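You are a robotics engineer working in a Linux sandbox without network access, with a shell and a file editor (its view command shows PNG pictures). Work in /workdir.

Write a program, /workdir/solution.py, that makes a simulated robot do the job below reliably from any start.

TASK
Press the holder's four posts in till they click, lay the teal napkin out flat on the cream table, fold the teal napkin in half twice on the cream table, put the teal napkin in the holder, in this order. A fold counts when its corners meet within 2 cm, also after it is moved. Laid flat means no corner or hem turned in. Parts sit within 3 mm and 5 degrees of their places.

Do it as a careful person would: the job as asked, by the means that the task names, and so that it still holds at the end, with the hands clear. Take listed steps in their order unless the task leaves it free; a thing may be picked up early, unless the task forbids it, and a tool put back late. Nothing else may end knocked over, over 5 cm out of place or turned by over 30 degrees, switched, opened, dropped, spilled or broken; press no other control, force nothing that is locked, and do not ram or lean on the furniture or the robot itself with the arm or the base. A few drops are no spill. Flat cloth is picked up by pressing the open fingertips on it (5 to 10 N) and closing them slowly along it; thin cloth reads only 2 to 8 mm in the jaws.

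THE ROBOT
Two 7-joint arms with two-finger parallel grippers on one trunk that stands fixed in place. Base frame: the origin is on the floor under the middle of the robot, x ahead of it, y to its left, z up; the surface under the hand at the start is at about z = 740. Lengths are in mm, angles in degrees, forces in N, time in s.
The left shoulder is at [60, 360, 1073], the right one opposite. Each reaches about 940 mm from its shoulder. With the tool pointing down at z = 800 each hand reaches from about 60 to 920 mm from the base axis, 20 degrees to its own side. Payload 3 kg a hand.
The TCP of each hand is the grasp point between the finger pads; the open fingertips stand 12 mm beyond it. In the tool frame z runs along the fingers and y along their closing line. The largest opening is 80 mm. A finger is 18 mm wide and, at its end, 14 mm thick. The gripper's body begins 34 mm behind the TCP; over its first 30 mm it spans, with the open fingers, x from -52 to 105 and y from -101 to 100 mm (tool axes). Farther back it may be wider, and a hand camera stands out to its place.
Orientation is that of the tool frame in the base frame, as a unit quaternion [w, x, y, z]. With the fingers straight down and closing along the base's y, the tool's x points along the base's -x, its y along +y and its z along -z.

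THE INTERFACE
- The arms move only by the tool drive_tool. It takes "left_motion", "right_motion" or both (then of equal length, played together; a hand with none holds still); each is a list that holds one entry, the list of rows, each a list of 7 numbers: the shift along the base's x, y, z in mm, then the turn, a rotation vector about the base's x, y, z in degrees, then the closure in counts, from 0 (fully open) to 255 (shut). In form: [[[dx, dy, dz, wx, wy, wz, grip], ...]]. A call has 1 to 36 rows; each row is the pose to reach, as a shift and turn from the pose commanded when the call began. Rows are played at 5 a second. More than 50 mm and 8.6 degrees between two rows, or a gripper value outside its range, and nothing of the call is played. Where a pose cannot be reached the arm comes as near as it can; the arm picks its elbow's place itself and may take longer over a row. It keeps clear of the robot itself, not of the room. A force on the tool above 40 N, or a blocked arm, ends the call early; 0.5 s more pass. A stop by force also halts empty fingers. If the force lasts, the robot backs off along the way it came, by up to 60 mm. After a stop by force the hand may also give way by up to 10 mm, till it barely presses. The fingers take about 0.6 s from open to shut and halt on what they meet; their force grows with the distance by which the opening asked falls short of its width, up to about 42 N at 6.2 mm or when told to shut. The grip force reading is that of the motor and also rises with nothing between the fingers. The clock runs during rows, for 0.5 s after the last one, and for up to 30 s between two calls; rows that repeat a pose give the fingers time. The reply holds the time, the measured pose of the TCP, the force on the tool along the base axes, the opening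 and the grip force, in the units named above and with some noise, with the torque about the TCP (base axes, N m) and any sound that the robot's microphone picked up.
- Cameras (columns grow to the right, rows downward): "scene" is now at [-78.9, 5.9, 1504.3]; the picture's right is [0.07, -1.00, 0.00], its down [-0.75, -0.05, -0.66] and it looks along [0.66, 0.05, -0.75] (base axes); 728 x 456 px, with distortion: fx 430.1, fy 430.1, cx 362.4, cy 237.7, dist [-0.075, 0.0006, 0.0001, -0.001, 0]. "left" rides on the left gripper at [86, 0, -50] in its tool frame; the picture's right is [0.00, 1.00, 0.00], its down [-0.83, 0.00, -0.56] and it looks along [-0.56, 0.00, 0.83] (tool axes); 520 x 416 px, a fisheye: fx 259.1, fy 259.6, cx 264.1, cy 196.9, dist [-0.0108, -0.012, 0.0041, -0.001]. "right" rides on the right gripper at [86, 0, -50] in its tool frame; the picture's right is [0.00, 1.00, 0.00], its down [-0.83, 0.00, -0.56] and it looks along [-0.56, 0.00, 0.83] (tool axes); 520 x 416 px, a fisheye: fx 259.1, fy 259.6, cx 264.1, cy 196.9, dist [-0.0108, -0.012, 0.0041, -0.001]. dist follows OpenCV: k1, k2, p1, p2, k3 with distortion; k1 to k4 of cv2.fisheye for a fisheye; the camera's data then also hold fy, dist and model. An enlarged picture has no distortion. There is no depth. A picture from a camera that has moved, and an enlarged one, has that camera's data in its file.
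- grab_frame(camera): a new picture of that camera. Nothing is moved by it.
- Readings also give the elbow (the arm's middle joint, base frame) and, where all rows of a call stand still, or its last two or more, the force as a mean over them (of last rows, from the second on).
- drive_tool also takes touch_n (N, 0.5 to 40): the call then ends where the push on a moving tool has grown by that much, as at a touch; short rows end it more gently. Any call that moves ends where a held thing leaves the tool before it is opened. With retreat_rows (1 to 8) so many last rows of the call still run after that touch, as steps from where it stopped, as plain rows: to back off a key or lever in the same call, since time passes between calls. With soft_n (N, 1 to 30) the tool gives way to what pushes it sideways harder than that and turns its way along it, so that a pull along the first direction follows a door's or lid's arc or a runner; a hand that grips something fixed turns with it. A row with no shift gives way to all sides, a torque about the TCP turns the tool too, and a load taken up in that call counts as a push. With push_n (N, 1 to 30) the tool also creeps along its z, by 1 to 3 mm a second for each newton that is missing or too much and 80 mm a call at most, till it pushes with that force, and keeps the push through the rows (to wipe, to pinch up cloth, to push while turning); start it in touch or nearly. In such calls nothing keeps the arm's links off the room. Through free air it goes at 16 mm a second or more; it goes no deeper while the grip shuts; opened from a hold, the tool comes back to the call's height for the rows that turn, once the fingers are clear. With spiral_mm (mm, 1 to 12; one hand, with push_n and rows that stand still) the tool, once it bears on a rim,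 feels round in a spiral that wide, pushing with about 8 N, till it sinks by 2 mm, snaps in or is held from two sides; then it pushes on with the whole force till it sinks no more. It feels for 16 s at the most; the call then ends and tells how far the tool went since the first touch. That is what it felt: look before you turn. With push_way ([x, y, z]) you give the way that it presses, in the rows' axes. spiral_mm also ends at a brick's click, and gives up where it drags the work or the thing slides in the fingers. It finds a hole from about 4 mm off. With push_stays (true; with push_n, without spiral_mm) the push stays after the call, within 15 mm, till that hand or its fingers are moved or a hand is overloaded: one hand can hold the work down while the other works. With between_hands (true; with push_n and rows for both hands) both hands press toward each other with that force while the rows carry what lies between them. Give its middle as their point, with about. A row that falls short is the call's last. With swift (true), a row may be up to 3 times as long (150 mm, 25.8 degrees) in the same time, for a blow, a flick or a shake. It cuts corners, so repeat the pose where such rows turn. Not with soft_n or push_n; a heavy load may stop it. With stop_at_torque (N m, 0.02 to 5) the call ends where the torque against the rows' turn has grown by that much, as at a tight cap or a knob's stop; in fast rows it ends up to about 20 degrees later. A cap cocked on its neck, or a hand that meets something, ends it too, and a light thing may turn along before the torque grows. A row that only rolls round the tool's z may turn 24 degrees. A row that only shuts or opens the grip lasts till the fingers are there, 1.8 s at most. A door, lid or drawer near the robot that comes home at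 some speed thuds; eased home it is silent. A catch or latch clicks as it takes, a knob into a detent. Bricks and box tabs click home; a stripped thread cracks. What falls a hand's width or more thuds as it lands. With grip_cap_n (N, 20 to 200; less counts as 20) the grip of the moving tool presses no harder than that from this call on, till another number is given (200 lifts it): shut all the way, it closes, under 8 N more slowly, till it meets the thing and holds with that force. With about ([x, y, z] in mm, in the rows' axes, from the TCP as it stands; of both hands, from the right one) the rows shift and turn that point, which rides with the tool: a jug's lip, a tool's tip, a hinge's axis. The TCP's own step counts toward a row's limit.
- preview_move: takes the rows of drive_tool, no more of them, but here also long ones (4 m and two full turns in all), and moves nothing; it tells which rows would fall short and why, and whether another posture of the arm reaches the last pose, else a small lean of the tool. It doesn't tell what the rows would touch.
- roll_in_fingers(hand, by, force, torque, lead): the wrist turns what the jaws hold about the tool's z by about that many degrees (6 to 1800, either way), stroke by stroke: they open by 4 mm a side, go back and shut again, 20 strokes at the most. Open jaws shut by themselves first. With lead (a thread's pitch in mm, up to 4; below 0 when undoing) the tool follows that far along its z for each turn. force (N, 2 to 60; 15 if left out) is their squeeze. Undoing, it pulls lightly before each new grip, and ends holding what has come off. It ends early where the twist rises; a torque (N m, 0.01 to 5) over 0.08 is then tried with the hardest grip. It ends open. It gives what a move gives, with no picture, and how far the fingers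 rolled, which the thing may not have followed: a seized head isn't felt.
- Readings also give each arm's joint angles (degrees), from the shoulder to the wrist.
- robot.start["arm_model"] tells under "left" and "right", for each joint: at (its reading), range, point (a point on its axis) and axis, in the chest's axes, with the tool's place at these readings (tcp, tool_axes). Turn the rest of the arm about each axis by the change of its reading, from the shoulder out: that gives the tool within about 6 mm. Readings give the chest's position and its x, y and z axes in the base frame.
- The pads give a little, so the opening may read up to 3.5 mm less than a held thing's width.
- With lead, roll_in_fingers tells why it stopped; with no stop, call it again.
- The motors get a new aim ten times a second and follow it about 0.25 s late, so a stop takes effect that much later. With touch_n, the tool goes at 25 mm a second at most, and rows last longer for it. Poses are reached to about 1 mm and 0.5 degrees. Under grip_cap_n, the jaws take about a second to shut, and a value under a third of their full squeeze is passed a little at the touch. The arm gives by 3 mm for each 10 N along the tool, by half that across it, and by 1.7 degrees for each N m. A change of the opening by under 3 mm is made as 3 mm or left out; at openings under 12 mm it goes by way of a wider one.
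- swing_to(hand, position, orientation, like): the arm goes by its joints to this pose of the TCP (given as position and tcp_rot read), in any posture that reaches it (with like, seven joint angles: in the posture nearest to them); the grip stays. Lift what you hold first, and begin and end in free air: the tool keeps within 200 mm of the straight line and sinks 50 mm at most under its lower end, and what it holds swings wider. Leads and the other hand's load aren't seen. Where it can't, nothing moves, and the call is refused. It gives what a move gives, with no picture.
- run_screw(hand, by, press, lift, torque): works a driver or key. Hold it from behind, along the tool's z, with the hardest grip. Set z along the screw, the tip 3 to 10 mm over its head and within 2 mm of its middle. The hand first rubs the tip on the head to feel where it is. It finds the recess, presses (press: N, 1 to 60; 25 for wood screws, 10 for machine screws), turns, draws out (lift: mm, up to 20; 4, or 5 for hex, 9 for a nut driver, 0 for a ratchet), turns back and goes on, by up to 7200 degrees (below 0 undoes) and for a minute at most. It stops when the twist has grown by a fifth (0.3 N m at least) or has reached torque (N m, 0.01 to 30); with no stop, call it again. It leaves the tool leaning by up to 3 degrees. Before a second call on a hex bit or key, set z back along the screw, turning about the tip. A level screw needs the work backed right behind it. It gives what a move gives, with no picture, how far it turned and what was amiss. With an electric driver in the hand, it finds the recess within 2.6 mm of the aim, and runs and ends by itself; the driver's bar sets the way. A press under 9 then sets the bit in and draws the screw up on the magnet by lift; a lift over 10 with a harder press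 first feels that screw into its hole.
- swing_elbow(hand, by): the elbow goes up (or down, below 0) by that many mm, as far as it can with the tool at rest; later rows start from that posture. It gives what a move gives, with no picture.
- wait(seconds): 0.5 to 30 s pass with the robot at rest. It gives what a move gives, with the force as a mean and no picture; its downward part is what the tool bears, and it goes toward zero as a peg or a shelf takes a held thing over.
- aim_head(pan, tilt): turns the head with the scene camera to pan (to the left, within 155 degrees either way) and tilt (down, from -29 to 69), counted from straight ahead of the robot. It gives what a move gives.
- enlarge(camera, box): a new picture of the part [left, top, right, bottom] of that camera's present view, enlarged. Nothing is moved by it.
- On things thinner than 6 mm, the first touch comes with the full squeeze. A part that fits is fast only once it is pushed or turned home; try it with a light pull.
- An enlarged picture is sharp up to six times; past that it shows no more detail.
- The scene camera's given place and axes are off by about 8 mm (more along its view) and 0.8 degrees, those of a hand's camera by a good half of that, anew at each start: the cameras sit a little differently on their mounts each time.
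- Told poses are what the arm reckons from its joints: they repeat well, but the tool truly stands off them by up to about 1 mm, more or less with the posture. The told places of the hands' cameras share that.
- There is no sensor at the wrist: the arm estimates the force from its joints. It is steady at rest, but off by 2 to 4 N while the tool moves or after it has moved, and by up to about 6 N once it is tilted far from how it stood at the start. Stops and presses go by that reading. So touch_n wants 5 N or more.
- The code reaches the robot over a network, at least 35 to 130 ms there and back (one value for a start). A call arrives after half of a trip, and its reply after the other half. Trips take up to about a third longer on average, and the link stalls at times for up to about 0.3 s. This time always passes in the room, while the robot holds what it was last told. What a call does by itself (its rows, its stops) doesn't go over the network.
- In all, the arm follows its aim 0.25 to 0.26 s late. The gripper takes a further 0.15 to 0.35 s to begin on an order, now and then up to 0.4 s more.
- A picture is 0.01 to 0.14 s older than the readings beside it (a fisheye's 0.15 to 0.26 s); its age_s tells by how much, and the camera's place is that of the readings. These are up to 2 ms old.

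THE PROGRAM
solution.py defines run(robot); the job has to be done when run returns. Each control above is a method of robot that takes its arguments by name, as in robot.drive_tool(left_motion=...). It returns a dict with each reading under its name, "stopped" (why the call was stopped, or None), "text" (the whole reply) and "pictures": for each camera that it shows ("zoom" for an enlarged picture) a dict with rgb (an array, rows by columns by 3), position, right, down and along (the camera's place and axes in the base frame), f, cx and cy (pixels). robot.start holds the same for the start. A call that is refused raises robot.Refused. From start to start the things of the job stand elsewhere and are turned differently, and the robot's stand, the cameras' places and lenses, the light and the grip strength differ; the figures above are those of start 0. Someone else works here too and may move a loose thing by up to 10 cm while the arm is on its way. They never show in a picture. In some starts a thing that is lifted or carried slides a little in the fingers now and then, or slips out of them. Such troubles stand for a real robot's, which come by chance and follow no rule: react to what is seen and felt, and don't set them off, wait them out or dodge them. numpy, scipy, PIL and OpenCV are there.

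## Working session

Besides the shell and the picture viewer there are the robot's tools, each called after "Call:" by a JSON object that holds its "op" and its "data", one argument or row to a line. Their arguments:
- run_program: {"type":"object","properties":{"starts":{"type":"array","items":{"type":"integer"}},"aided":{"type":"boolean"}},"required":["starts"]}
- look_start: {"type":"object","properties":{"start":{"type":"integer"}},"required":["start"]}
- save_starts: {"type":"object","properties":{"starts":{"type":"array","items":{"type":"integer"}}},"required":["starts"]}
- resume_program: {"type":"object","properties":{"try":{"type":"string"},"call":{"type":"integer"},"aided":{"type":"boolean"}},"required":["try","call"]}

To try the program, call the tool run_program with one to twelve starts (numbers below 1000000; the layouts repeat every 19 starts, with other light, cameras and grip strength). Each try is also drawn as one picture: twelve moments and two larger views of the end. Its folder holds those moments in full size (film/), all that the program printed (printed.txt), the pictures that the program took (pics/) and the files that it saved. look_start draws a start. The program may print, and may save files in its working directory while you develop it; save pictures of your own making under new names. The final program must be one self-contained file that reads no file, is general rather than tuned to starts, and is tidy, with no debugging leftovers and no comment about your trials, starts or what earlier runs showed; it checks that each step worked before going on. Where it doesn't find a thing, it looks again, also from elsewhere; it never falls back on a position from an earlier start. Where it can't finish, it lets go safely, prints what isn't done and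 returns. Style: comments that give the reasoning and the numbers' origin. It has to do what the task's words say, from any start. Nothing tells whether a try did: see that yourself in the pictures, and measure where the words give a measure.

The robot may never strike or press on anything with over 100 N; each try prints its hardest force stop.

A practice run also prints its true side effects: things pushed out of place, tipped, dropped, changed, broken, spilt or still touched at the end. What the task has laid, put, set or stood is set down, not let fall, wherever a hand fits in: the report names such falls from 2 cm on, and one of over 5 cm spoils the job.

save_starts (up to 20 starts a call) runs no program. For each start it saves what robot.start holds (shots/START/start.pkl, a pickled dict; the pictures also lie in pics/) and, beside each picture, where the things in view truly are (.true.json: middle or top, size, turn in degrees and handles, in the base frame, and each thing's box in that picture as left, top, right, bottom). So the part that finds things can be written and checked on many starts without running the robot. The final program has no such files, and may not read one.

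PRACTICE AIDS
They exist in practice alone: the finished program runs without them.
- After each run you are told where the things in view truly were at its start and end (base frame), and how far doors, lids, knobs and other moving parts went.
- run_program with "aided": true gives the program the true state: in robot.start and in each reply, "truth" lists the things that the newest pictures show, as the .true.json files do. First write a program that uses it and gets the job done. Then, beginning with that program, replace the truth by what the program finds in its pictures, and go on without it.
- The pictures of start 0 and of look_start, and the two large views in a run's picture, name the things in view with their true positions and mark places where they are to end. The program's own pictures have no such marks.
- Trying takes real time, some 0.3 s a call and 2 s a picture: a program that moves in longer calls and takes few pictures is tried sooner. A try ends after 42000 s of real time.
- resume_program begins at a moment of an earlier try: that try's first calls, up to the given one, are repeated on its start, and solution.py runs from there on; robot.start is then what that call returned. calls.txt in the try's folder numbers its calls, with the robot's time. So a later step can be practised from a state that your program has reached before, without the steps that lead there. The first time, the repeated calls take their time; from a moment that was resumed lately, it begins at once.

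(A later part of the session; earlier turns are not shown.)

```bash
cd /workdir; cat src/g_napkin.py
```

```text
# ---- Steps 2 to 4: the napkin ----

STRETCHES = (420.0, 380.0, 340.0)   # corners are held about 320 apart along a hem, 450 across the middle
EDGE_LOOP = 50.0        # how much of the folded napkin is in the jaws when they hold its edge
SLANT = -60.0           # the way in which the first fold is laid; both arms still reach round it
TEAL_AREA = (NAPKIN - LINE) ** 2
POINTED = 46.0          # 14 mm behind its tip an open corner is 30 to 39 wide, one that is turned in over 50
WHOLE = 0.71            # a hem turned in leaves its cells under this share; the fingers' ridges take them to 0.75
PASSABLE, ASKEW = 20.0, 50.0
NEAREST_X = 310.0       # the hands fold up no closer to the trunk
LEFTMOST_LANE = 165.0   # farther left the arms come too close as they turn the napkin
LOW_REACH = 810.0       # from the shoulder, with as much lean as keeps the hand's camera off the table
# By what the napkin is held: how far it then trails, how deep it hangs, and (way to go, height) at the end of laying it.
LANDING = ((55, 32), (22, 9), (0, 8))
LAYS = {"tip": (440.0, 415.0, LANDING), "tips": (345.0, 318.0, LANDING), "hem": (370.0, 336.0, ((70, 50), (0, 30)))}
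# A brisk start, as (way gone, height over the hem's touch) row by row. The cloth swings back by some 30 degrees
# in a quarter of its period of 1 s; coming down so, even a creased hem trails and does not tuck under.
FLING = np.array([(0, 10), (145, -10), (243, -118), (320, -200)])
OVERHANG = 70.0         # three times as deep as a tuck; from about 130 on the napkin would slide off the table
# Laying down the strip that hangs doubled, as (way to go, height, lean). Its halves spread like a tent;
# fingers that point back take the front one behind the vertical, so that it trails too.
DOUBLED_LAY = ((245, 200, -40), (245, 170, -40), (140, 110, -25), (55, 36, 0), (22, 16, 0), (0, 16, 0))


class Napkin:
    """Lays the napkin flat, folds it twice and puts it in the holder."""

    def __init__(self, room):
        self.room, self.rig, self.hands = room, room.rig, Hands(room)
        self.near, self.far = room.table[0] + np.array([-0.5, 0.5]) * TABLE_SIZE[0]
        self.hem_x = max(self.near + 30, 430.0)     # from a near hem that lies here the left hand can lift it high
        self.laid = None    # where the hands last let go, and the way they were going
        self.tried = []     # (hand, place) of the pinches made so far
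        self.chance = np.random.default_rng(0)

    @property
    def spot(self):
        """Where the napkin is folded: at 655 mm both wrists are well bent, if the far wall leaves room."""
        x = min(655.0, self.room.table[0] + 35)
        return np.array([x, max(x - 575, self.room.table[1] + 32)])     # the holder needs the room on its right

    def clear_lane(self):
        """Slides the holder to the table's right edge; the work is done between it and the block."""
        room = self.room
        room.slide_holder(np.array([750.0, room.table[1] - TABLE_SIZE[1] / 2 + 142,
                                    90 * round(room.holder[2] / 90)]), 15.0, 8.0)
        room.refind_block()
        right = placed(rectangle(HOLDER_SIDE, HOLDER_SIDE), room.holder)[:, 1].max()
        left = placed(rectangle(*BLOCK_SIZE), room.block)[:, 1].min()
        room.lane = min(right + 280, max((right + left) / 2, left - 225), LEFTMOST_LANE)
        log("lane", round(self.room.lane), "near", round(self.near), "between", round(right), round(left)); dump_state(room)  # DEV

    def see(self, tag="", level=TABLE_Z + 2):
        """The napkin's outline from the head, which turns if it has to search."""
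        room = self.room
        room.park()
        for aim in HEAD_AIMS:
            view, cream = room.look_from(aim), room.cream["scene"]
            rough = Outline(view, cream, room.table, level)
            if rough.found:
                low, high = rough.points.min(0) - 60, rough.points.max(0) + 60
                view = self.rig.enlarge(view, [(x, y, level) for x in (low[0], high[0]) for y in (low[1], high[1])])
                outline = Outline(view, cream, room.table, level)
                if outline.found:
                    keep(room, tag, view); log("SEE", tag, "#%d" % (len(SAVED) - 1), outline.box.round(), round(outline.length), round(outline.width), "fill", round(outline.fill, 3), "cell", outline.cells[[15, 7, 3]].round(2).tolist(), "area", round(outline.area / 1000), "C", sum(t.true for t in outline.tips), told(self.rig), "t", round(self.rig.now["time_s"]))  # DEV
                    return outline
        raise Trouble("the napkin is not to be seen")

    def sight(self, outline, pinches, poses):
        """Hovers, and returns each hand's view and the shift that it calls for; None if that fails."""
        if not self.hands.hover(pinches, poses):
            log("  hover failed", self.hands.poses())  # DEV
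            return None
        views, shifts = {}, {}
        for hand, pinch in pinches.items():
            view, cream = self.room.look(hand), self.room.cream[hand]
            shift, agreement = outline.shift_to(view, cream, pinch.place)
            keep(self.room, "hover", view, hand); log("  shift", hand, shift, round(agreement, 2))  # DEV
            if agreement < 0.3:     # it has been moved; flat cloth in its place scores 0.8 and more, a heap 0.5
                return None
            found = pinch.corner and find_corner(view, cream, pinch.corner[0] + shift, *pinch.corner[1:], 26.0)
            if pinch.corner: log("  end", hand, found and found[0] - pinch.corner[0], found and near_truth(self.rig, found[0], *pinch.corner[1:]))  # DEV
            views[hand], shifts[hand] = view, found[0] - pinch.corner[0] if found else shift
        return views, shifts

    def lay_way(self, hold, end, ahead, grip):
        """The way that lays the hanging cloth down behind the hands, which stop at `end`.

        Where there is room, they go farther than it is long, which draws it straight.
        """
        (length, hang, last), angle = LAYS[grip], wrap(angle_of(ahead), 180)
        for lead in (140, 110, 80, 55, 30, 10, -15, -30)[0 if hold.gap else 3:]:
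            start = end - (length + lead) * ahead
            if start[0] > NEAREST_X and self.hands.passable([hold.poses(start, TOUCH_Z + hang + 35, angle)]):
                break
        first = FLING * [min(1.0, (length + lead - 80) / FLING[-1, 0]), 1] if hold.gap else ((0, 5), (lead + 25, -55))
        marks = [(length + lead - gone, hang + z) for gone, z in ((0, 35), *first)] + list(last)
        return [hold.poses(end - back * ahead, TOUCH_Z + z, angle) for back, z in marks]

    # -- laying it flat --

    def is_pointed(self, place, out, brush=False):
        """Whether a hand sees the corner near that place lie open; if it may, it brushes a blunt one and looks again."""
        room = self.room
        for brushed in (not brush, True):
            stroke = self.hands.stroke(place, out)
            if stroke is None:
                log("  no stroke", place)  # DEV
                break
            hand, lookout, way = stroke
            room.park([OTHER[hand]])
            room.travel(hand, lookout, rest=1)
            view = room.look(hand)
            found = find_tip(view, room.cream[hand], place, out)
            keep(room, "corner", view, hand); log("  corner", hand, place.astype(int), found and (found[0].astype(int), found[1]), corner_truth(self.rig, view, place))  # DEV
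            if found is None:
                break
            way, place = [pose.moved(at(found[0] - place, 0)) for pose in way], found[0]
            if found[1] < POINTED:
                return True
            if brushed or not all(room.clear(hand, pose, 0.0) for pose in way):
                break
            room.travel(hand, way[0].at_height(TRAVEL_Z))
            self.hands.brush(hand, way)
        return False

    def trailed(self, place):
        """How far behind the hands a place lay when they last let go."""
        return 0.0 if self.laid is None else (self.laid[0] - place) @ self.laid[1]

    def slide(self, outline, *legs):
        """Slides the lying napkin through each leg's stops (x, y, angle of the hands); returns its outline then, or None."""
        hands, ways = self.hands, [self.hands.glide_way(leg) for leg in legs]
        self.room.park()
        if not (all(ways) and hands.passable(sum(ways, [])) and self.rig.can_follow(hands.approach(ways[0][0]) + sum(ways, []))):
            log("  no glide", legs, [bool(w) for w in ways])  # DEV
            return None
        if self.sight(outline, {hand: Pinch(pose.p[:2], pose.yaw, GLIDE_JAWS) for hand, pose in ways[0][0].items()}, ways[0][0]):
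            self.laid = None
            for way in ways:
                hands.glide(way)
            return self.see("slid")
        return None

    def scrape(self, outline):
        """Hangs the near hem over the table's edge and draws it back, which opens whatever is tucked under there.

        The fingers stand near the hem that leads, for cloth pleats if more than about 130 mm of it is pushed.
        """
        (right, _), (far_right, _), (far_left, _), (left, _) = outline.corners()
        hem, angle = (left.place + right.place) / 2, wrap(angle_of(left.place - right.place) - 90)
        depth, lane = dist(hem, (far_left.place + far_right.place) / 2) - 100, self.room.lane
        log(" scrape")  # DEV
        return self.slide(outline, [(*(hem + 125 * heading(angle)), angle), (self.near - OVERHANG + 125, lane, 0)],
                          [(self.near - OVERHANG + depth, lane, 0), (self.hem_x + depth, lane, 0)])

    def turn(self, outline, way):
        """Turns the napkin by a quarter, with the fingers on a diagonal, which keeps it square."""
        start, x, y = wrap(outline.box[2], 90) - 45 * way, self.hem_x + NAPKIN / 2, self.room.lane - 10
        log(" turn", way)  # DEV
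        return self.slide(outline, [(*outline.box[:2], start), (x, y, 0), (x, y, 45 * way)])

    def mend(self, outline, doubtful):
        """Opens those of its four corners that are doubtful, with their hems; returns the outline, or None if that fails."""
        def is_sound(k, brush=False):
            tip, out = outline.corners()[k]
            log("  quarter", k, round(outline.quarter_share(tip.place, out), 2))  # DEV
            return outline.quarter_share(tip.place, out) > WHOLE and self.is_pointed(tip.place, out, brush)

        flawed = [doubt and not is_sound(k) for k, doubt in enumerate(doubtful)]
        while outline and any(flawed):
            if flawed[0] or flawed[3]:
                # The brush is for what is turned in on top; it comes second, as it would set the crease of a tuck.
                outline = self.scrape(outline)
                if outline and not all(is_sound(k, True) for k in (0, 3) if flawed[k]):
                    return None
                flawed[0] = flawed[3] = False
            else:
                way = 1 if flawed[2] else -1
                outline, flawed = self.turn(outline, way), list(np.roll(flawed, way))
        return outline and self.see("mended")

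    def lay_flat(self):
        """Takes the napkin up and lays it down till it lies flat, and returns its outline."""
        grip = None
        for _ in range(40):
            outline = self.see("s0")
            nearly = grip == "hem" or outline.cells[15] > 0.78 and outline.area > 0.96 * TEAL_AREA
            if outline.area > 0.78 * TEAL_AREA and outline.fill > 0.85:
                # Corners that were held by their tips are left ridged; the next hold, by a hem, sees to those.
                mended = self.mend(outline, [nearly or self.trailed(tip.place) > 190 for tip, _ in outline.corners()])
                outline = mended or self.see("s0b")
                if nearly and mended and outline.cells[15] > WHOLE and outline.area > 0.95 * TEAL_AREA:
                    log('FLAT')  # DEV
                    return outline
            for _, grip, pinches, way in self.moves(outline):
                if self.spread(outline, grip, pinches, way):
                    break
            else:
                raise Trouble("no part of the napkin can be reached")
        raise Trouble("the napkin would not lie flat")

    def tip_worth(self, tip):
        """How likely a tip is one of the napkin's corners; they hang lowest, so they trail when it is laid down."""
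        return ((3.0 if tip.true else np.interp(tip.opening, (60, 100, 140), (1.6, 1.0, 0.2)))
                + np.interp(self.trailed(tip.place), (70, 220), (0, 2)))

    def pair_worth(self, outline, a, b):
        """How likely two tips are the ends of one hem; from those the napkin hangs flat."""
        span, line = dist(a.place, b.place), unit(b.place - a.place)
        worth = self.tip_worth(a) + self.tip_worth(b) + np.interp(span, (150, 340, 390, 430), (0, 1.5, 1.5, -3))
        # Between opposite corners the outline is much longer than a hem.
        worth += np.interp(abs(wrap(a.along - b.along, outline.girth)), (400, 480), (0, -5))
        # A true corner's hems run off at 135 degrees to its way out.
        return worth + sum(np.interp(tip.out @ way, (-0.96, -0.86, -0.5, -0.2), (-2, 1.5, 1.5, 0))
                           for tip, way in ((a, line), (b, -line)) if tip.true)

    def tip_pinch(self, tip):
        """A corner buckles best along a hem. A blunt tip may be a corner that is turned in; the pinch keeps behind that."""
        depth = 38 if tip.true else np.interp(tip.opening, (100, 115), (38, 48))
        return Pinch(tip.place - depth * tip.out, angle_of(tip.out) + 45, free=True)

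    def moves(self, outline):
        """(worth, grip, pinches, way along x) of the ways to take the napkin up and lay it down more open.

        An edge is drawn the way it faces, so the cloth doesn't turn over in the fingers.
        """
        moves = [(self.tip_worth(tip) - dist(tip.place, SHOULDER[hand][:2]) / 300, "tip", {hand: self.tip_pinch(tip)}, -1)
                 for tip in outline.tips for hand in HANDS]
        for left, right in itertools.permutations(outline.tips, 2):
            span, angle = dist(left.place, right.place), wrap(angle_of(left.place - right.place) - 90)
            pinches = {"left": self.tip_pinch(left), "right": self.tip_pinch(right)}
            # The arms need more room when one hand is behind the other, and most with the right one ahead.
            if (not -60 < angle < 100 or dist(*(pinch.place for pinch in pinches.values()))
                    < np.interp(angle, (-60, -30, 35, 60), (260, 165, 165, 210))):
                continue
            worth = self.pair_worth(outline, left, right) - abs(angle) / 50
            way = 1 if ((left.place + right.place) / 2 - outline.middle) @ heading(angle) > 0 else -1
            whole = outline.wholeness(left.place, right.place) if 315 < span < 390 else 0.0
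            moves.append((worth + 4 * whole, "tips", pinches, way))
            if whole > 0.5 and all(tip.opening < 122 for tip in (left, right)):
                rakes = {hand: hem_pinch(tip.place, -way * heading(angle), -SIDE[hand] * heading(angle + 90))
                         for hand, tip in zip(HANDS, (left, right))}
                moves.append((worth + 3 + 8 * whole, "hem", rakes, way))

        def rank(move):     # a pinch that has left the cloth where it was is not worth making again and again
            repeats = sum(hand in move[2] and dist(place, move[2][hand].place) < 12 for hand, place in self.tried[-12:])
            return repeats - move[0] - 0.6 * self.chance.random()

        return sorted(moves, key=rank)

    def spread(self, outline, grip, pinches, way):
        """Takes the napkin up by those pinches, draws it taut and lays it down; False if no way is found."""
        hands, lane, high = self.hands, self.room.lane, TOUCH_Z + LAYS[grip][1] + 35
        # A single tip is drawn aslant, so that it and the corner that trails each come to lie on one hand's side.
        ahead, middle = heading(130) if grip == "tip" else way * heading(0), np.array([600.0, lane])

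        def end(hold):
            if way < 0:
                return np.array([self.hem_x + 20 * (grip != "hem"), lane + 160 * (grip == "tip")])
            reach = SHOULDER["right"][0] + math.sqrt(LOW_REACH ** 2 - (lane - hold.gap / 2 - SHOULDER["right"][1]) ** 2)
            return np.array([min(reach, max(815, self.near + 400), self.far - 125), lane])

        def lift(hold):
            return hold.lift_way(middle, high)

        def lay(hold, gap=0.0):
            hold.gap = hold.gap and max(hold.gap, gap)
            return [hold.poses(middle, high)] + self.lay_way(hold, end(hold), ahead, grip)

        poses = hands.plan(pinches, lambda hold: lift(hold) + lay(hold, STRETCHES[-1] if grip == "tips" else 295))
        if poses is None:
            return False
        log(" move", grip, way, {h: p.place.astype(int) for h, p in pinches.items()})  # DEV
        self.tried += [(hand, pinch.place) for hand, pinch in pinches.items()]
        sights = self.sight(outline, pinches, poses)
        if sights is None:
            return True
        poses = shifted(poses, sights[1])
        hands.pinch(poses)
        for hand, pose in poses.items():
            deeper = pose.moved(at(12 * unit(outline.middle - pose.p[:2]), 0))
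            if not hands.holds(hand) and pinches[hand].free and self.room.clear(hand, deeper, 56.0):
                hands.pinch({hand: deeper}, 56.0)
        if all(map(hands.holds, poses)) and hands.carry(lift(Hold(hands.poses())), 200):
            hands.untwist()
            if grip == "tips":
                hands.draw_taut(next((gap for gap in STRETCHES if hands.passable(lay(Hold(hands.poses()), gap))), 320), 8.0)
            else:
                hands.draw_taut(Hold(hands.poses()).gap + 40, 3.0)
            log("  hang", round(Hold(hands.poses()).gap), [self.rig.width(h) for h in poses])  # DEV
            self.laid, down = (end(Hold(hands.poses())), ahead), lay(Hold(hands.poses()))
            if grip == "tip":
                hands.carry(down[1:2], 150, rest=4) and hands.carry(down[2:], 150)
            elif hands.carry(down[1:2], 150) and hands.fling(down[2:6]) and hands.carry(down[6:], 150) and grip == "hem":
                hands.iron_out()
                return True
        hands.let_go()
        return True

    # -- folding --

    def take_edge(self, outline, facing, length, pinch_at, route):
        """Takes up the edge that faces about that way by its ends, if a route then leads on; True if both hands hold."""
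        out, reach = outline.side(facing)
        along = {hand: SIDE[hand] * np.sign(out[0]) * left_of(-out) for hand in HANDS}
        pinches = {hand: pinch_at(outline.box[:2] + reach * out - length / 2 * along[hand], -out, along[hand]) for hand in HANDS}
        poses = self.hands.plan(pinches, route)
        sights = poses and self.sight(outline, pinches, poses)
        if not sights:
            log("  no edge", poses, {h: self.hands.stances(h, p) for h, p in pinches.items()})  # DEV
            return False
        return self.take(shifted(poses, sights[1]),
                         {hand: level_grid(pinch.corner[0] + sights[1][hand], -out, along[hand], (4, 20), (8, 34))
                          for hand, pinch in pinches.items() if pinch.step})

    def take(self, poses, patches):
        """Pinches, and lets go again unless all hold and each hand sees its patch of table bared of every layer."""
        hands = self.hands
        held = hands.pinch(poses)
        probe(hands, "held")  # DEV
        for hand, patch in patches.items():
            left_behind = teal_in(self.room.look(hand), self.room.cream[hand], patch).mean()
            log("  left behind", hand, round(left_behind, 2))  # DEV
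            held = held and left_behind < 1.3
        if not held:
            hands.shift(-18 * UP, speed=40)
            hands.let_go()
        return held

    def arc(self, hold, hem, ahead, foot):
        """The last quarter of a fold, up to 30 mm over the lower half, which lies `ahead` of its hem.

        The fingertips end `foot` short of that hem, and keep inside the circle that would draw the cloth taut.
        """
        marks = [[NAPKIN / 2, 4] + (NAPKIN / 2 - foot - slack) * heading(turn)
                 for turn, slack in ((102, 26), (119, 26), (135, 22), (151, 12), (164, 10))] + [(foot + 1, 30)]
        return [hold.poses(hem + s * ahead, TOUCH_Z + z, wrap(angle_of(ahead), 180)) for s, z in marks]

    def fold_over(self, way, hem, ahead, foot):
        """Goes that way and on along the arc; True if the hands still hold at its end.

        The hands' cameras see where the lower half's corners have come to lie, and the arc is set by that.
        """
        hands, hold = self.hands, Hold(self.hands.poses())
        for part, speed in ((slice(0, 3), 140), (slice(3, 4), 100), (slice(4, 5), 70)):
            if not hands.carry(way + self.arc(hold, hem, ahead, foot)[part], speed, rest=2):
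                return False
            way, line, middles = [], left_of(ahead), {}
            for hand in HANDS:
                view, out = self.room.look(hand), SIDE[hand] * line
                found = find_corner(view, self.room.cream[hand], hem + NAPKIN / 2 * out, ahead, -out, 50.0)
                keep(self.room, "arc", view, hand); log("  lying", hand, found and ((found[0] - NAPKIN / 2 * out - hem) @ np.array([ahead, line]).T, near_truth(self.rig, found[0], ahead, -out)))  # DEV
                if found is not None:
                    middles[hand] = found[0] - NAPKIN / 2 * out
            if len(middles) == 2:
                # The ends are a side apart along the line, so what they differ by square to it is the hem's turn.
                ahead = unit(ahead - line * ((middles["left"] - middles["right"]) @ ahead) / NAPKIN)
            hem = np.mean(list(middles.values()), 0) if middles else hem
        return hands.carry(self.arc(hold, hem, ahead, foot)[5:], 70)

    def fold_first(self, outline):
        """Lifts the napkin by its near hem, lays its lower half down aslant, and comes back over that.

        Aslant, because the hands can't stand behind each other as close as the second fold would need.
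        """
        hands, ahead, foot = self.hands, heading(SLANT), HEM_INSET + 3
        hem, hang = self.spot - NAPKIN / 4 * ahead, LAYS["hem"][1]

        def lead(hold):
            return next((s for s in (-140, -120, -100) if hold.poses(hem + s * ahead, TOUCH_Z + hang + 35, SLANT)), -80)

        def run_up(hold):   # more than half is laid down; rolling that back keeps the upper half taut
            marks = [*FLING[:3] + [lead(hold), hang], (NAPKIN / 2 + 38, NAPKIN / 2 - 62)]
            return [hold.poses(hem + s * ahead, TOUCH_Z + z, SLANT) for s, z in marks]

        def lift(hold):
            return hold.lift_way(hem + lead(hold) * ahead, TOUCH_Z + hang + 35, SLANT)

        def route(hold):    # the cameras have to be on the side of the lower hem
            return max(map(abs, hold.yaws.values())) < 45 and lift(hold) + run_up(hold) + self.arc(hold, hem, ahead, foot)

        if self.take_edge(outline, 180, NAPKIN, hem_pinch, route):
            if hands.carry(lift(Hold(hands.poses())), 180):
                hands.untwist()
                hands.draw_taut(Hold(hands.poses()).gap + 40, 3.0)
                probe(hands, "hang")  # DEV
                way = run_up(Hold(hands.poses()))
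                if hands.fling(way[:3]) and self.fold_over(way[3:], hem, ahead, foot):
                    return hands.iron_out()
            hands.let_go()

    def fold_second(self, outline):
        """Lifts the strip by its middle, so that it hangs doubled, and lays it down.

        An end of two layers could only be taken by a deep loop, which would leave its corners creased.
        """
        hands, ahead = self.hands, outline.side(0)[0]
        line, angle = left_of(ahead), angle_of(ahead)
        rim = outline.box[:2] + outline.width / 2 * line
        pinches = {hand: Pinch(rim - depth * line, angle + 90, 62.0, tilts=(6, 9, 12, 15), tilt=9, push=LAYERS_PUSH)
                   for hand, depth in (("left", 20), ("right", 168))}

        def lay(hold):
            return [hold.poses(self.spot - back * ahead, TOUCH_Z + z, angle, lean) for back, z, lean in DOUBLED_LAY]

        def lift(hold):
            return hold.lift_way(self.spot - 100 * ahead, TOUCH_Z + DOUBLED_LAY[0][1], angle)

        poses = hands.plan(pinches, lambda hold: lift(hold) + lay(hold))
        sights = poses and self.sight(outline, pinches, poses)
        if not sights:
            log("  no middle", poses)  # DEV
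            return
        views, shifts = sights

        def edge(hand, guess, inward):
            return find_edge(views[hand], self.room.cream[hand], guess, inward)

        across = edge("left", rim, -line)
        across = (shifts["left"] @ line if across is None else -across) * line
        for hand, depth in (("left", 45), ("right", 140)):
            # Each camera sees both ends; they face each other, so their errors cancel.
            ends = [edge(hand, rim - depth * line - way * NAPKIN / 2 * ahead, way * ahead) for way in (1, -1)]
            along = shifts[hand] @ ahead if None in ends else (ends[0] - ends[1]) / 2
            shifts[hand] = across + (along - 3) * ahead
            log("  ends", hand, ends)  # DEV
        C = corners(self.rig); log("  middle", C is not None and ((C[:, :2] - rim - shifts["left"]) @ np.array([ahead, line]).T).round().astype(int).tolist())  # DEV
        if self.take(shifted(poses, shifts), {"left": level_grid(rim + across, -line, ahead, (4, 16), (-8, 8))}):
            hold = Hold(hands.poses())
            if hands.carry(lift(hold) + lay(hold)[:1], 120, rest=4):
                probe(hands, "hang")  # DEV
                hands.carry(lay(hold)[1:], 90)
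                probe(hands, "down")  # DEV
            hands.let_go()

    def strip_misfit(self, outline):
        """About how far the corners are from meeting: each half sticks out by half of it."""
        return max(abs(outline.length - 367), 2 * abs(outline.width - 180), 400 * (0.945 - outline.fill))

    def square_misfit(self, outline):
        return max(2 * abs(outline.length - 192), abs(outline.width - 180), 400 * (0.945 - outline.fill))

    # -- into the holder --

    def fetch_holder(self, outline):
        """Slides the holder to where both hands reach it, just to the right of the folded napkin."""
        room = self.room
        room.slide_holder(np.array([580.0, outline.points[:, 1].min() - 155, 90 * round(room.holder[2] / 90)]), 10.0, 10.0)

    def load(self, outline):
        """Takes the folded napkin by its far edge, which is the second crease, and lays it down between the posts."""
        hands, holder = self.hands, self.room.holder
        angle, hang = wrap(holder[2], 90), NAPKIN / 2 - EDGE_LOOP
        # The corners pass 15 mm over the posts; at the end the hands' bodies are just over them.
        marks = ((-95, hang + 70), (-100, hang + 8), (-60, hang - 15), (-10, 75), (30, 36), (NAPKIN / 4 - EDGE_LOOP, 22))

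        def route(hold):
            lay = [hold.poses(holder[:2] + s * heading(angle), HOLDER_Z + TIP + z, angle) for s, z in marks]
            high = HOLDER_Z + TIP + marks[0][1]
            over = hold.lift_way(holder[:2] + marks[0][0] * heading(angle), high, angle)
            return [poses and {h: pose.at_height(high) for h, pose in poses.items()} for poses in over] + lay[1:]

        if self.take_edge(outline, SLANT + 90, NAPKIN / 2, edge_pinch, route):
            way = route(Hold(hands.poses()))
            if hands.carry(way[:5], 130, rest=4):
                probe(hands, "hang")  # DEV
                hands.carry(way[5:], 70)
            probe(hands, "down")  # DEV
            hands.let_go()

    def is_loaded(self, outline):
        own = own_places(outline.points, self.room.holder)
        return np.abs(own).max() < 125 and outline.length < 205 and outline.width > 145 and outline.fill > 0.88

    def halve(self, outline, fold, misfit):
        """Makes a fold and checks it; returns the folded napkin's outline, or None if it has come out wrong."""
        area = outline.area
        for _ in range(3):
            fold(outline)
            probe(self.hands, "after")  # DEV
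            outline = self.see(fold.__name__)
            gaps(self.rig, fold.__name__, heading(SLANT + 90)); top_view(self, outline, fold.__name__)  # DEV
            if outline.area < 0.92 * area:     # else it has not been got hold of
                break
        log(" misfit", round(misfit(outline)))  # DEV
        return outline if misfit(outline) < PASSABLE else None

    def put_in_holder(self, outline):
        """True once the folded napkin is seen to lie between the posts."""
        for _ in range(3):
            self.fetch_holder(outline)
            outline = self.see("fetched")
            if self.square_misfit(outline) > ASKEW:
                break
            self.load(outline)
            probe(self.hands, "after")  # DEV
            outline = self.see("loaded", HOLDER_Z + 6)
            gaps(self.rig, "loaded", heading(0)); top_view(self, outline, "loaded")  # DEV
            if self.is_loaded(outline):
                return True
        return False

    def run(self):
        """Where a step has failed its check, it all begins again with laying the napkin flat."""
        for _ in range(5):
            self.clear_lane()
            outline = self.halve(self.lay_flat(), self.fold_first, self.strip_misfit)
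            outline = outline and self.halve(outline, self.fold_second, self.square_misfit)
            if outline and self.put_in_holder(outline):
                return
            outline = self.see()
            if self.room.level_at(outline.middle) > TABLE_Z:
                self.hands.heap_aside(outline, [])
        raise Trouble("the napkin is not folded and in the holder")
```

```bash
cd /workdir; cat src/f_cloth.py
```

```text
# ---- Handling cloth ----

PINCH_JAWS = 44.0           # narrower jaws raise no ridge in a cloth this stiff
PINCH_PUSH = 7.0            # the task gives 5 to 10 N
LAYERS_PUSH = 22.0          # a lower layer is only dragged by the one on it, and needs more to buckle
HEM_INSET, HEM_FOOT = 4.0, 11.0     # a hem is held so far in from it, with so much beyond the outer finger
LAYER = 0.67                # the cloth's thickness
HOLDING = (0.9, 9.0)        # one layer reads about 1.8 in the jaws and four 4.5; empty ones up to 0.7
ARM_GAP = 185.0             # arms that come closer dodge each other, the left elbow toward the wall
TOUCH_Z = TABLE_Z + TIP     # the TCP with the fingertips on the table
OVER_POSTS = 835.0          # the TCP with the fingertips 10 mm over a post
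# A brush, as (way out from a corner's tip, fingertips over the table): high enough to turn a
# standing flap of 16 mm over by its tip, and then down on that flap.
BRUSH = ((-40, 6), (-12, 9), (12, 9), (12, 1))
GLIDE_GAP, GLIDE_JAWS, GLIDE_PUSH = 240.0, 60.0, 5.0    # four fingertips in a row then span most of the napkin


class Pinch:
    """Where open jaws come down on the cloth, and the angle across which they close; if `free`, others will do.

    The hand shifts by `sweep` as they close; at half the jaws' width one finger stands still and the other rakes.
    If that one is on the bare table, `step` is the thickness of the cloth under the first.
    A pinch that has to be exact names the `corner` (place, way inward, way along) by which it is set.
    Of its `tilts`, those near `tilt` are the best.
    """

    def __init__(self, place, angle, jaws=PINCH_JAWS, sweep=(0.0, 0.0), free=False, step=0.0, corner=None,
                 tilts=(0, 6, -6, 12, -15, 22, -28), tilt=0, push=PINCH_PUSH):
        self.place, self.angle, self.jaws, self.free, self.tilt = np.array(place), angle, jaws, free, tilt
        self.sweep, self.step, self.corner, self.tilts, self.push = np.array(sweep), step, corner, tilts, push

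    def roll(self, opening):
        """The lean that keeps both fingertips down at that opening."""
        return math.degrees(self.step / (max(opening, 12.0) + FINGER[1])) * unit(self.sweep)


def hem_pinch(corner, inward, along):
    """Rakes a single corner along its hem, so that no more than a short foot is left beyond the fingers."""
    return Pinch(corner + HEM_INSET * inward + (PINCH_JAWS / 2 + HEM_FOOT) * along, angle_of(inward),
                 sweep=PINCH_JAWS / 2 * along, corner=(corner, inward, along))


def edge_pinch(corner, inward, along):
    """Pushes the edge of four layers up against a finger that pins them; a pinch on top would take only one."""
    jaws = 66.0     # a shorter span would not buckle
    return Pinch(corner + (jaws / 2 - 6) * inward + 17 * along, angle_of(along), jaws, jaws / 2 * inward,
                 step=4 * LAYER, corner=(corner, inward, along), tilts=range(-5, 21, 5))


def arm_gap(poses):
    """The least distance between the middles of two arms, from above the hands to the elbows."""
    def line(hand, pose):
        wrist, z = wrist_of(hand, pose), pose.rot[:, 2]
        joints = np.array([pose.p - 150 * z, pose.p - WRIST_BACK * z, wrist, elbow_of(hand, wrist)])
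        return np.linspace(joints[:-1], joints[1:], 12).reshape(-1, 3)

    return spatial.distance.cdist(*itertools.starmap(line, poses.items())).min() if len(poses) == 2 else np.inf


class Hold:
    """The hands that hold the cloth, moving as one body. Its angle is square to the line between them;
    a single hand turns and leans with its arm."""

    def __init__(self, poses):
        places = [poses[hand].p[:2] for hand in HANDS if hand in poses]
        self.middle, self.gap = np.mean(places, 0), dist(places[0], places[-1])
        self.angle = wrap(angle_of(places[0] - places[-1]) - 90) if self.gap else bearing(*poses, self.middle)
        self.yaws = {hand: pose.yaw - self.angle for hand, pose in poses.items()}
        # Hands that stand close keep their lean along that line, which holds their wrists apart.
        self.splays = {hand: pose.lean @ heading(self.angle + 90) if 0 < self.gap < 220 else 0.0 for hand, pose in poses.items()}

    def poses(self, middle, z, angle=0.0, prefer=0.0):
        """The hands' poses there, leaning along that angle as nearly as preferred as their reach allows; or None."""
        angle = angle if self.gap else bearing(*self.yaws, middle)
        ahead = heading(angle)
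        places = {hand: middle + SIDE[hand] * self.gap / 2 * left_of(ahead) for hand in self.yaws}
        # Where a wrist runs out of turn, it twists the cloth a little.
        yaws = {hand: np.clip(np.clip(yaw + angle, *(bearing(hand, places[hand]) + 0.99 * np.array(ROLL_RANGE[hand]))),
                              yaw + angle - 20, yaw + angle + 20) for hand, yaw in self.yaws.items()}
        # The right hand may lean back some more, to keep its wrist off the left forearm.
        for lean, duck in itertools.product((0, 8, -8, 16, -16, 24, -24, 32, -32, 40, -40, 48, 56),
                                            (0, 8, 16, 24) if self.gap and angle < -20 else (0,)):
            poses = {hand: Pose(at(places[hand], z), yaws[hand],
                                (prefer + lean - duck * (hand == "right")) * ahead + self.splays[hand] * left_of(ahead))
                     for hand in places}
            if all(reaches(hand, pose) for hand, pose in poses.items()) and arm_gap(poses) >= ARM_GAP:
                return poses
        return None

    def lift_way(self, middle, z, angle=0.0):
        """Up by 200 mm at the most, and on in an even turn to that place."""
        low = min(z, TOUCH_Z + 200)
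        return [self.poses(self.middle + t * (middle - self.middle), low + t * (z - low),
                           self.angle + t * (angle - self.angle)) for t in np.linspace(0, 1, 5)]


def shifted(poses, shifts):
    """The hands' poses, each shifted level. Hands that stand close keep their gap, or the arms would dodge each other."""
    hold = Hold(poses)
    if 0 < hold.gap < 175:
        line = left_of(heading(hold.angle))
        mean = np.mean([shift @ line for shift in shifts.values()])
        shifts = {hand: shift + (mean - shift @ line) * line for hand, shift in shifts.items()}
    return {hand: pose.moved(at(shifts[hand], 0)) for hand, pose in poses.items()}


class Hands:
    """Pinches, carries and lets go of the napkin."""

    def __init__(self, room):
        self.room, self.rig = room, room.rig
        self.pinches = {}
        self.raked = {}     # to which side of its heading each hand has raked: 1, -1, or 0 for a plain pinch

    # -- planning --

    @staticmethod
    def apart(poses):
        """Whether the hands' bodies keep 8 mm between them, and the arms as much as the robot wants."""
        if arm_gap(poses) < ARM_GAP:
            return False
        body = np.vstack([np.reshape(np.meshgrid(*map(np.linspace, low, high, (4, 9, 3))), (3, -1)).T
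                          for low, high in HAND_BOXES])
        return all(np.linalg.norm(own - np.clip(own, low, high), axis=1).min() > 8
                   for own in ((one.p + body @ one.rot.T - other.p) @ other.rot
                               for one, other in itertools.permutations(poses.values(), 2))
                   for low, high in HAND_BOXES)

    def passable(self, way):
        """Whether shut hands may stand at each of a list of {hand: pose}."""
        return all(way) and all(all(self.room.clear(hand, pose, 0.0) for hand, pose in poses.items()) and self.apart(poses)
                                for poses in way)

    def stances(self, hand, pinch):
        """(cost, pose) of the best ways in which a hand can make that pinch."""
        out = []
        for turn in np.arange(-360, 361, 22.5 if pinch.free else 180):
            yaw = wrap(pinch.angle, 180) + turn
            poses = (tilted(at(pinch.place, self.room.level_at(pinch.place) + dip(tilt)), yaw, tilt) for tilt in pinch.tilts)
            # With the wrist nearly straight the arm misjudges its push, by as much as 60 N.
            poses = (pose for pose in poses if self.room.clear(hand, pose, pinch.jaws)
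                     and wrist_bend(hand, pose) > (24 if pinch.free else 18))
            out += [(0.3 * abs(wrap(turn, 90)) + abs(pose.tilt - pinch.tilt) ** 1.1 + 0.1 * abs(yaw - bearing(hand, pinch.place))
                     + 20 * (wrist_bend(hand, pose) < 24), pose)
                    for pose in itertools.islice(poses, 1 if pinch.free else None)]
        return sorted(out, key=lambda option: option[0])[:7 if pinch.free else None]

    def approach(self, poses):
        """The way to over those poses; the wrists do their turning while the hands are still far apart."""
        def between(hand, along, turned):
            start, end = self.rig.pose(hand), poses[hand].at_height(TRAVEL_Z + 30)
            turn = start.blend(end, turned)
            return Pose(start.blend(end, along).p, turn.yaw, turn.lean)

        return [{hand: between(hand, *shares) for hand in poses} for shares in ((0.3, 0.5), (0.6, 1), (1, 1))]

    def plan(self, pinches, route):
        """The best poses for {hand: pinch} from which `route` finds the hold a clear way; or None."""
        options = itertools.product(*(self.stances(hand, pinch) for hand, pinch in pinches.items()))
        previews = 0
        for option in sorted(options, key=lambda option: sum(cost for cost, _ in option)):
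            poses = {hand: pose for hand, (_, pose) in zip(pinches, option)}
            way = self.apart(poses) and route(Hold(poses))
            if way and self.passable(way):
                if self.rig.can_follow(self.approach(poses) + [poses] + way):
                    return poses
                previews += 1
                if previews == 3:
                    break
        return None

    # -- moving --

    def holds(self, hand):
        return HOLDING[0] < self.rig.width(hand) < HOLDING[1]

    def poses(self, hands=None):
        return {hand: self.rig.pose(hand) for hand in hands or self.pinches}

    def shift(self, by, hands=None, **options):
        return self.rig.go({hand: pose.moved(by) for hand, pose in self.poses(hands).items()}, **options)

    def untwist(self):
        """Rows twist the left arm bit by bit, which would send its elbow to the wall once the hand is drawn in."""
        if "left" in self.pinches and self.rig.now["left_joint angles"][2] < -8:
            self.room.untwist(9.0)

    def hover(self, pinches, poses):
        """Takes the open hands to over their poses; False if they didn't get there."""
        self.pinches = dict(pinches)
        jaws = max(pinch.jaws for pinch in pinches.values())
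        way = self.approach(poses)
        self.rig.follow({h: [stop[h] for stop in way] + [pose.at_height(TRAVEL_Z)] for h, pose in poses.items()},
                        speed=225, opening=jaws, rest=1)
        self.untwist()
        return all(dist(self.rig.pose(h).p, pose.at_height(TRAVEL_Z).p) < 8 for h, pose in poses.items())

    def descend(self, poses, jaws=None):
        """Comes down to those poses; from a post's height on by touch, since things may have been moved."""
        self.rig.go({h: pose.at_height(max(min(self.rig.pose(h).p[2], OVER_POSTS), pose.p[2] + 20)) for h, pose in poses.items()},
                    speed=150, opening=jaws)
        self.rig.go(poses, speed=40, touch_n=12)

    def press(self, force, hands):
        """Lets the hands creep down till they push with that force."""
        for _ in range(5):
            self.rig.play({h: [(self.rig.pose(h), self.rig.opening[h])] * 5 for h in hands}, push_n=force, push_way=STRAIGHT_DOWN)
            if min(self.rig.force(hand)[2] for hand in hands) > 0.7 * force:
                break

    def work_jaws(self, opening, shifts, push=0.0):
        """Takes the jaws evenly to an opening while each hand of {hand: shift} shifts level, with that push if any.

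        A fingertip that moves on the bare table may judder, which reads as a push and ends the call; then it goes on.
        """
        starts, done = {hand: self.rig.opening[hand] for hand in shifts}, dict.fromkeys(shifts, 0.0)

        def row(hand, pose, t):
            gaps = [starts[hand] + share * (opening - starts[hand]) for share in (done[hand], t)]
            roll = self.pinches[hand].roll(min(gaps)) - self.pinches[hand].roll(gaps[0])
            return Pose(pose.p + at((t - done[hand]) * shifts[hand], 0), pose.yaw, pose.lean + roll), gaps[1]

        for _ in range(5):
            rows = max(2, round(10 * (1 - min(done.values()))))
            steps = {h: [row(h, pose, t) for t in [*np.linspace(done[h], 1, rows + 1)[1:], 1, 1]]
                     for h, pose in self.poses(shifts).items()}
            if not self.rig.play(steps, **(dict(push_n=push, push_way=STRAIGHT_DOWN) if push else {}))["stopped"]:
                break
            for hand in shifts:
                done[hand] = np.clip((self.rig.width(hand) - starts[hand]) / (opening - starts[hand]), 0, 1)
                self.rig.opening[hand] = self.rig.width(hand) if self.rig.width(hand) > 12 else opening
            if push:
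                self.press(push, shifts)

    def pinch(self, poses, jaws=None):
        """From above, presses the fingers on the cloth, closes them and lifts a little; True if all hold."""
        pinches = {hand: self.pinches[hand] for hand in poses}
        self.raked.update({h: round(unit(pinches[h].sweep) @ heading(pose.yaw + 90)) for h, pose in poses.items()})
        self.descend({h: Pose(pose.p + 10 * UP, pose.yaw, pose.lean + pinches[h].roll(pinches[h].jaws))
                      for h, pose in poses.items()}, jaws)
        l0 = [self.rig.pose(h).lean for h in poses]  # DEV
        push = max(pinch.push for pinch in pinches.values())
        self.press(PINCH_PUSH, poses)
        if push > PINCH_PUSH:   # in two stages, since the hand creeps the faster the more is missing
            self.press(push, poses)
        off = [np.r_[self.rig.pose(h).p[2] - poses[h].p[2], self.rig.pose(h).lean - l] for h, l in zip(poses, l0)]; f = [self.rig.force(h)[2] for h in poses]  # DEV
        self.work_jaws(0.0, {h: pinch.sweep for h, pinch in pinches.items()}, push)
        self.rig.go({h: Pose(self.rig.pose(h).p + 20 * UP, pose.yaw, pose.lean) for h, pose in poses.items()}, speed=60)
        log("  pinch", *poses.values(), "off", *off, "F", np.array(f), "w", [self.rig.width(h) for h in poses], "t", self.rig.now["time_s"])  # DEV
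        return all(map(self.holds, poses))

    def carry(self, way, speed, rest=1):
        """Takes the hands through a list of {hand: pose}; True if they get to its end and still hold.

        A call also ends early where a part of the cloth slips or an elbow has to dodge, so it goes on from there.
        """
        way = list(filter(None, way))
        for _ in range(4 if way else 0):
            way = [self.poses()] + way
            reply = self.rig.follow({h: [poses[h] for poses in way[1:]] for h in self.pinches}, speed, rest=rest)
            now = self.poses()
            if all(dist(now[h].p, way[-1][h].p) < 8 for h in now) or not all(map(self.holds, now)):
                if not all(map(self.holds, now)): log("  lost", now, [self.rig.width(h) for h in now])  # DEV
                return all(map(self.holds, now))
            log("  short", now, [l for l in reply["text"].splitlines() if "out of reach" in l])  # DEV
            leg = np.argmin([sum(dist(a[h].p, now[h].p) + dist(now[h].p, b[h].p) - dist(a[h].p, b[h].p) for h in now)
                             for a, b in zip(way, way[1:])])
            if "blocked" in str(reply["stopped"]) or max(np.linalg.norm(self.rig.force(hand)) for hand in now) > 25:
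                self.rig.go({h: pose.blend(way[leg][h], 40 / max(dist(pose.p, way[leg][h].p), 40)) for h, pose in now.items()})
                self.room.mind_elbow("left")
                break
            way = way[leg + 1:]
        return False

    def fling(self, way):
        """Comes to rest at the first of a list of {hand: pose} and goes through the others in one row each."""
        if not (all(way) and self.carry(way[:1], 150, rest=6)):
            return False
        rows = {hand: [pose] for hand, pose in self.poses().items()}
        for (hand, poses), (last, stop) in itertools.product(rows.items(), zip(way, way[1:])):
            turn = math.hypot(stop[hand].yaw - poses[-1].yaw, dist(stop[hand].lean, poses[-1].lean))
            turned = poses[-1].blend(stop[hand], 22 / max(turn, 22))       # a swift row may turn by 25 degrees
            poses.append(Pose(poses[-1].p + stop[hand].p - last[hand].p, turned.yaw, turned.lean))
        t = self.rig.now["time_s"]  # DEV
        self.rig.play({hand: [(pose, 0.0) for pose in poses[1:]] for hand, poses in rows.items()}, swift=True)
        log("  fling", round(self.rig.now["time_s"] - t, 1), Hold(way[0]).middle, [round(dist(self.rig.pose(h).p, way[-1][h].p)) for h in rows])  # DEV
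        return all(map(self.holds, rows))

    def draw_taut(self, most, ease):
        """Parts the hands slowly till the cloth pulls, and eases off, or till they are `most` apart."""
        hold = Hold(self.poses())

        def part(by, **options):
            way = at(left_of(heading(hold.angle)) * by / 2, 0)
            return self.rig.go({h: pose.moved(SIDE[h] * way) for h, pose in self.poses().items()}, **options)

        if len(self.pinches) == 2 and hold.gap < most and part(most - hold.gap, speed=14, touch_n=6)["stopped"]:
            f = [self.rig.force(h)[1] for h in HANDS]  # DEV
            part(-ease, speed=40)
            log("  taut", round(hold.gap), round(Hold(self.poses()).gap), np.array(f), np.array([self.rig.force(h)[1] for h in HANDS]))  # DEV

    def set_down(self):
        """Where a carry has ended early, one hand keeps the cloth and takes it down to the middle of the lane."""
        high = [h for h, pose in self.poses().items() if self.holds(h) and pose.p[2] > self.room.level_at(pose.p) + TIP + 40]
        if high:
            hand = max(high, key=HANDS.index)
            log("  set down", self.poses())  # DEV
            if self.pinches.pop(OTHER[hand], None):
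                self.rig.set_jaws([OTHER[hand]], PINCH_JAWS)
                self.room.park([OTHER[hand]])
            spot = np.array([self.room.table[0] - 20, self.room.lane])
            goal = self.room.pose_at(hand, at(within_reach(hand, spot, 730.0), OVER_POSTS))
            self.room.travel(hand, goal, TOUCH_Z + 250, speed=150)
            self.descend({hand: goal.at_height(self.room.level_at(goal.p) + TIP + 14)})

    def rise(self):
        self.shift(40 * UP, speed=70)
        self.rig.go({h: pose.at_height(max(pose.p[2], TRAVEL_Z + 55)) for h, pose in self.poses().items()})

    def let_go(self, way=-1):
        """Opens the jaws and rises. After a rake the finger that stood still does so again; with `way` 1, the other."""
        self.set_down()
        jaws = min(FULL_OPEN, 14 + max(pinch.jaws for pinch in self.pinches.values()))
        self.work_jaws(jaws, {h: way * self.raked[h] * jaws / 2 * heading(pose.yaw + 90) for h, pose in self.poses().items()})
        self.rise()

    def iron_out(self):
        """From 30 mm up, lays a held hem down and draws its corners out under the outer fingers.

        The hands come down inward, so the feet beyond the fingers trail and cannot tuck under.
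        """
        line = left_of(heading(Hold(self.poses()).angle))
        self.rig.go({h: Pose(at(pose.p[:2] - SIDE[h] * 12 * line, TOUCH_Z + 6), pose.yaw, pose.lean)
                     for h, pose in self.poses().items()}, speed=40)
        self.press(4.0, HANDS)
        probe(self, "down")  # DEV
        jaws = PINCH_JAWS + HEM_FOOT + 3
        self.work_jaws(jaws, {h: SIDE[h] * (12 + jaws / 2) * line for h in HANDS}, 4.0)
        self.rise()

    def heap_aside(self, outline, avoid):
        """Lifts the napkin by a pinch near its middle, but off the places to avoid, and heaps it on open table."""
        spot = self.room.open_spot(130.0)

        def route(hold):
            return [hold.poses(place, TOUCH_Z + z) for place, z in
                    ((hold.middle, 150), (hold.middle, 350), (spot - [50, 0], 350), (spot, 150), (spot + [40, 0], 25))]

        places = [place for place in Chart(outline.middle, 120.0, 20.0).grid(0)[..., :2].reshape(-1, 2)
                  if outline.depth(place) > 20 and all(dist(place, other) > 45 for other in avoid)]
        for place, hand in itertools.product(sorted(places, key=lambda place: dist(place, outline.middle)), HANDS):
            pinches = {hand: Pinch(place, 0, 56.0, free=True)}
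            poses = self.plan(pinches, route)
            if poses:
                if self.hover(pinches, poses) and self.pinch(poses):
                    self.carry(route(Hold(self.poses())), 120)
                return self.let_go()

    def glide_way(self, stops):
        """The list of {hand: pose} as the middle between the hands goes through those (x, y, angle); or None."""
        stops, ways = np.vstack([np.linspace(a, b, 4) for a, b in zip(stops, stops[1:])]), []
        for hand in HANDS:
            options = ([tilted(at(placed((0, SIDE[hand] * GLIDE_GAP / 2), stop), TABLE_Z + dip(tilt)), stop[2], tilt) for stop in stops]
                       for tilt in (0, -8, 8, -16, 16, -24, -30))
            ways.append(next((way for way in options if all(
                self.room.clear(hand, pose, GLIDE_JAWS) and wrist_bend(hand, pose) > 22 for pose in way)), []))
        return [dict(zip(HANDS, poses)) for poses in zip(*ways)] or None

    def glide(self, way):
        """From just above, presses the open fingers on the lying cloth and slides it along that way; this leaves no crease."""
        self.rig.go({hand: pose.moved(40 * UP) for hand, pose in way[0].items()}, speed=150)
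        self.descend({hand: pose.moved(10 * UP) for hand, pose in way[0].items()})
        self.press(GLIDE_PUSH, HANDS)
        self.rig.follow({hand: [poses[hand].at_height(pose.p[2]) for poses in way[1:]] for hand, pose in self.poses().items()},
                        speed=55, rest=2, push_n=GLIDE_PUSH, push_way=STRAIGHT_DOWN)
        log("  glide", *self.poses().values(), [round(dist(self.rig.pose(h).p, way[-1][h].p)) for h in HANDS], *(self.rig.force(h) for h in HANDS))  # DEV
        self.shift(40 * UP, speed=100)

    def stroke(self, place, out):
        """(hand, pose to look from, poses of a brush outward over a corner); or None.

        The camera stands over the cloth, since from outside a flap that stands up would look like the point.
        """
        strokes = []
        for hand, tilt, turn in itertools.product(HANDS, (0, 12, -15, 22, -28), range(-180, 181, 15)):
            yaw = bearing(hand, place) + turn
            cost = abs(tilt) + 0.05 * abs(turn) - 10 * SIDE[hand] * out[1] - 60 * min(heading(yaw) @ out, 0.3)
            strokes.append((cost, hand, yaw, tilt))
        for _, hand, yaw, tilt in sorted(strokes):
            way = [tilted(at(place + step * out, TABLE_Z + dip(tilt) + gap), yaw, tilt) for step, gap in BRUSH]
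            lookout = tilted(at(place - 70 * out + (50 - 2.8 * tilt) * heading(yaw), TRAVEL_Z), yaw, tilt)
            if (all(self.room.clear(hand, pose, 0.0) for pose in (way[0], way[-1], lookout))
                    and all(reaches(hand, pose.at_height(TRAVEL_Z + 55)) for pose in (way[0], lookout))):
                return hand, lookout, way
        return None

    def brush(self, hand, way):
        """Makes that stroke with shut fingers, and rests on the corner, since a crease gives slowly."""
        self.descend({hand: way[0]}, 0.0)
        self.rig.follow({hand: way[1:]}, speed=25, rest=8, touch_n=12)
        self.shift(25 * UP, [hand], speed=80)
```

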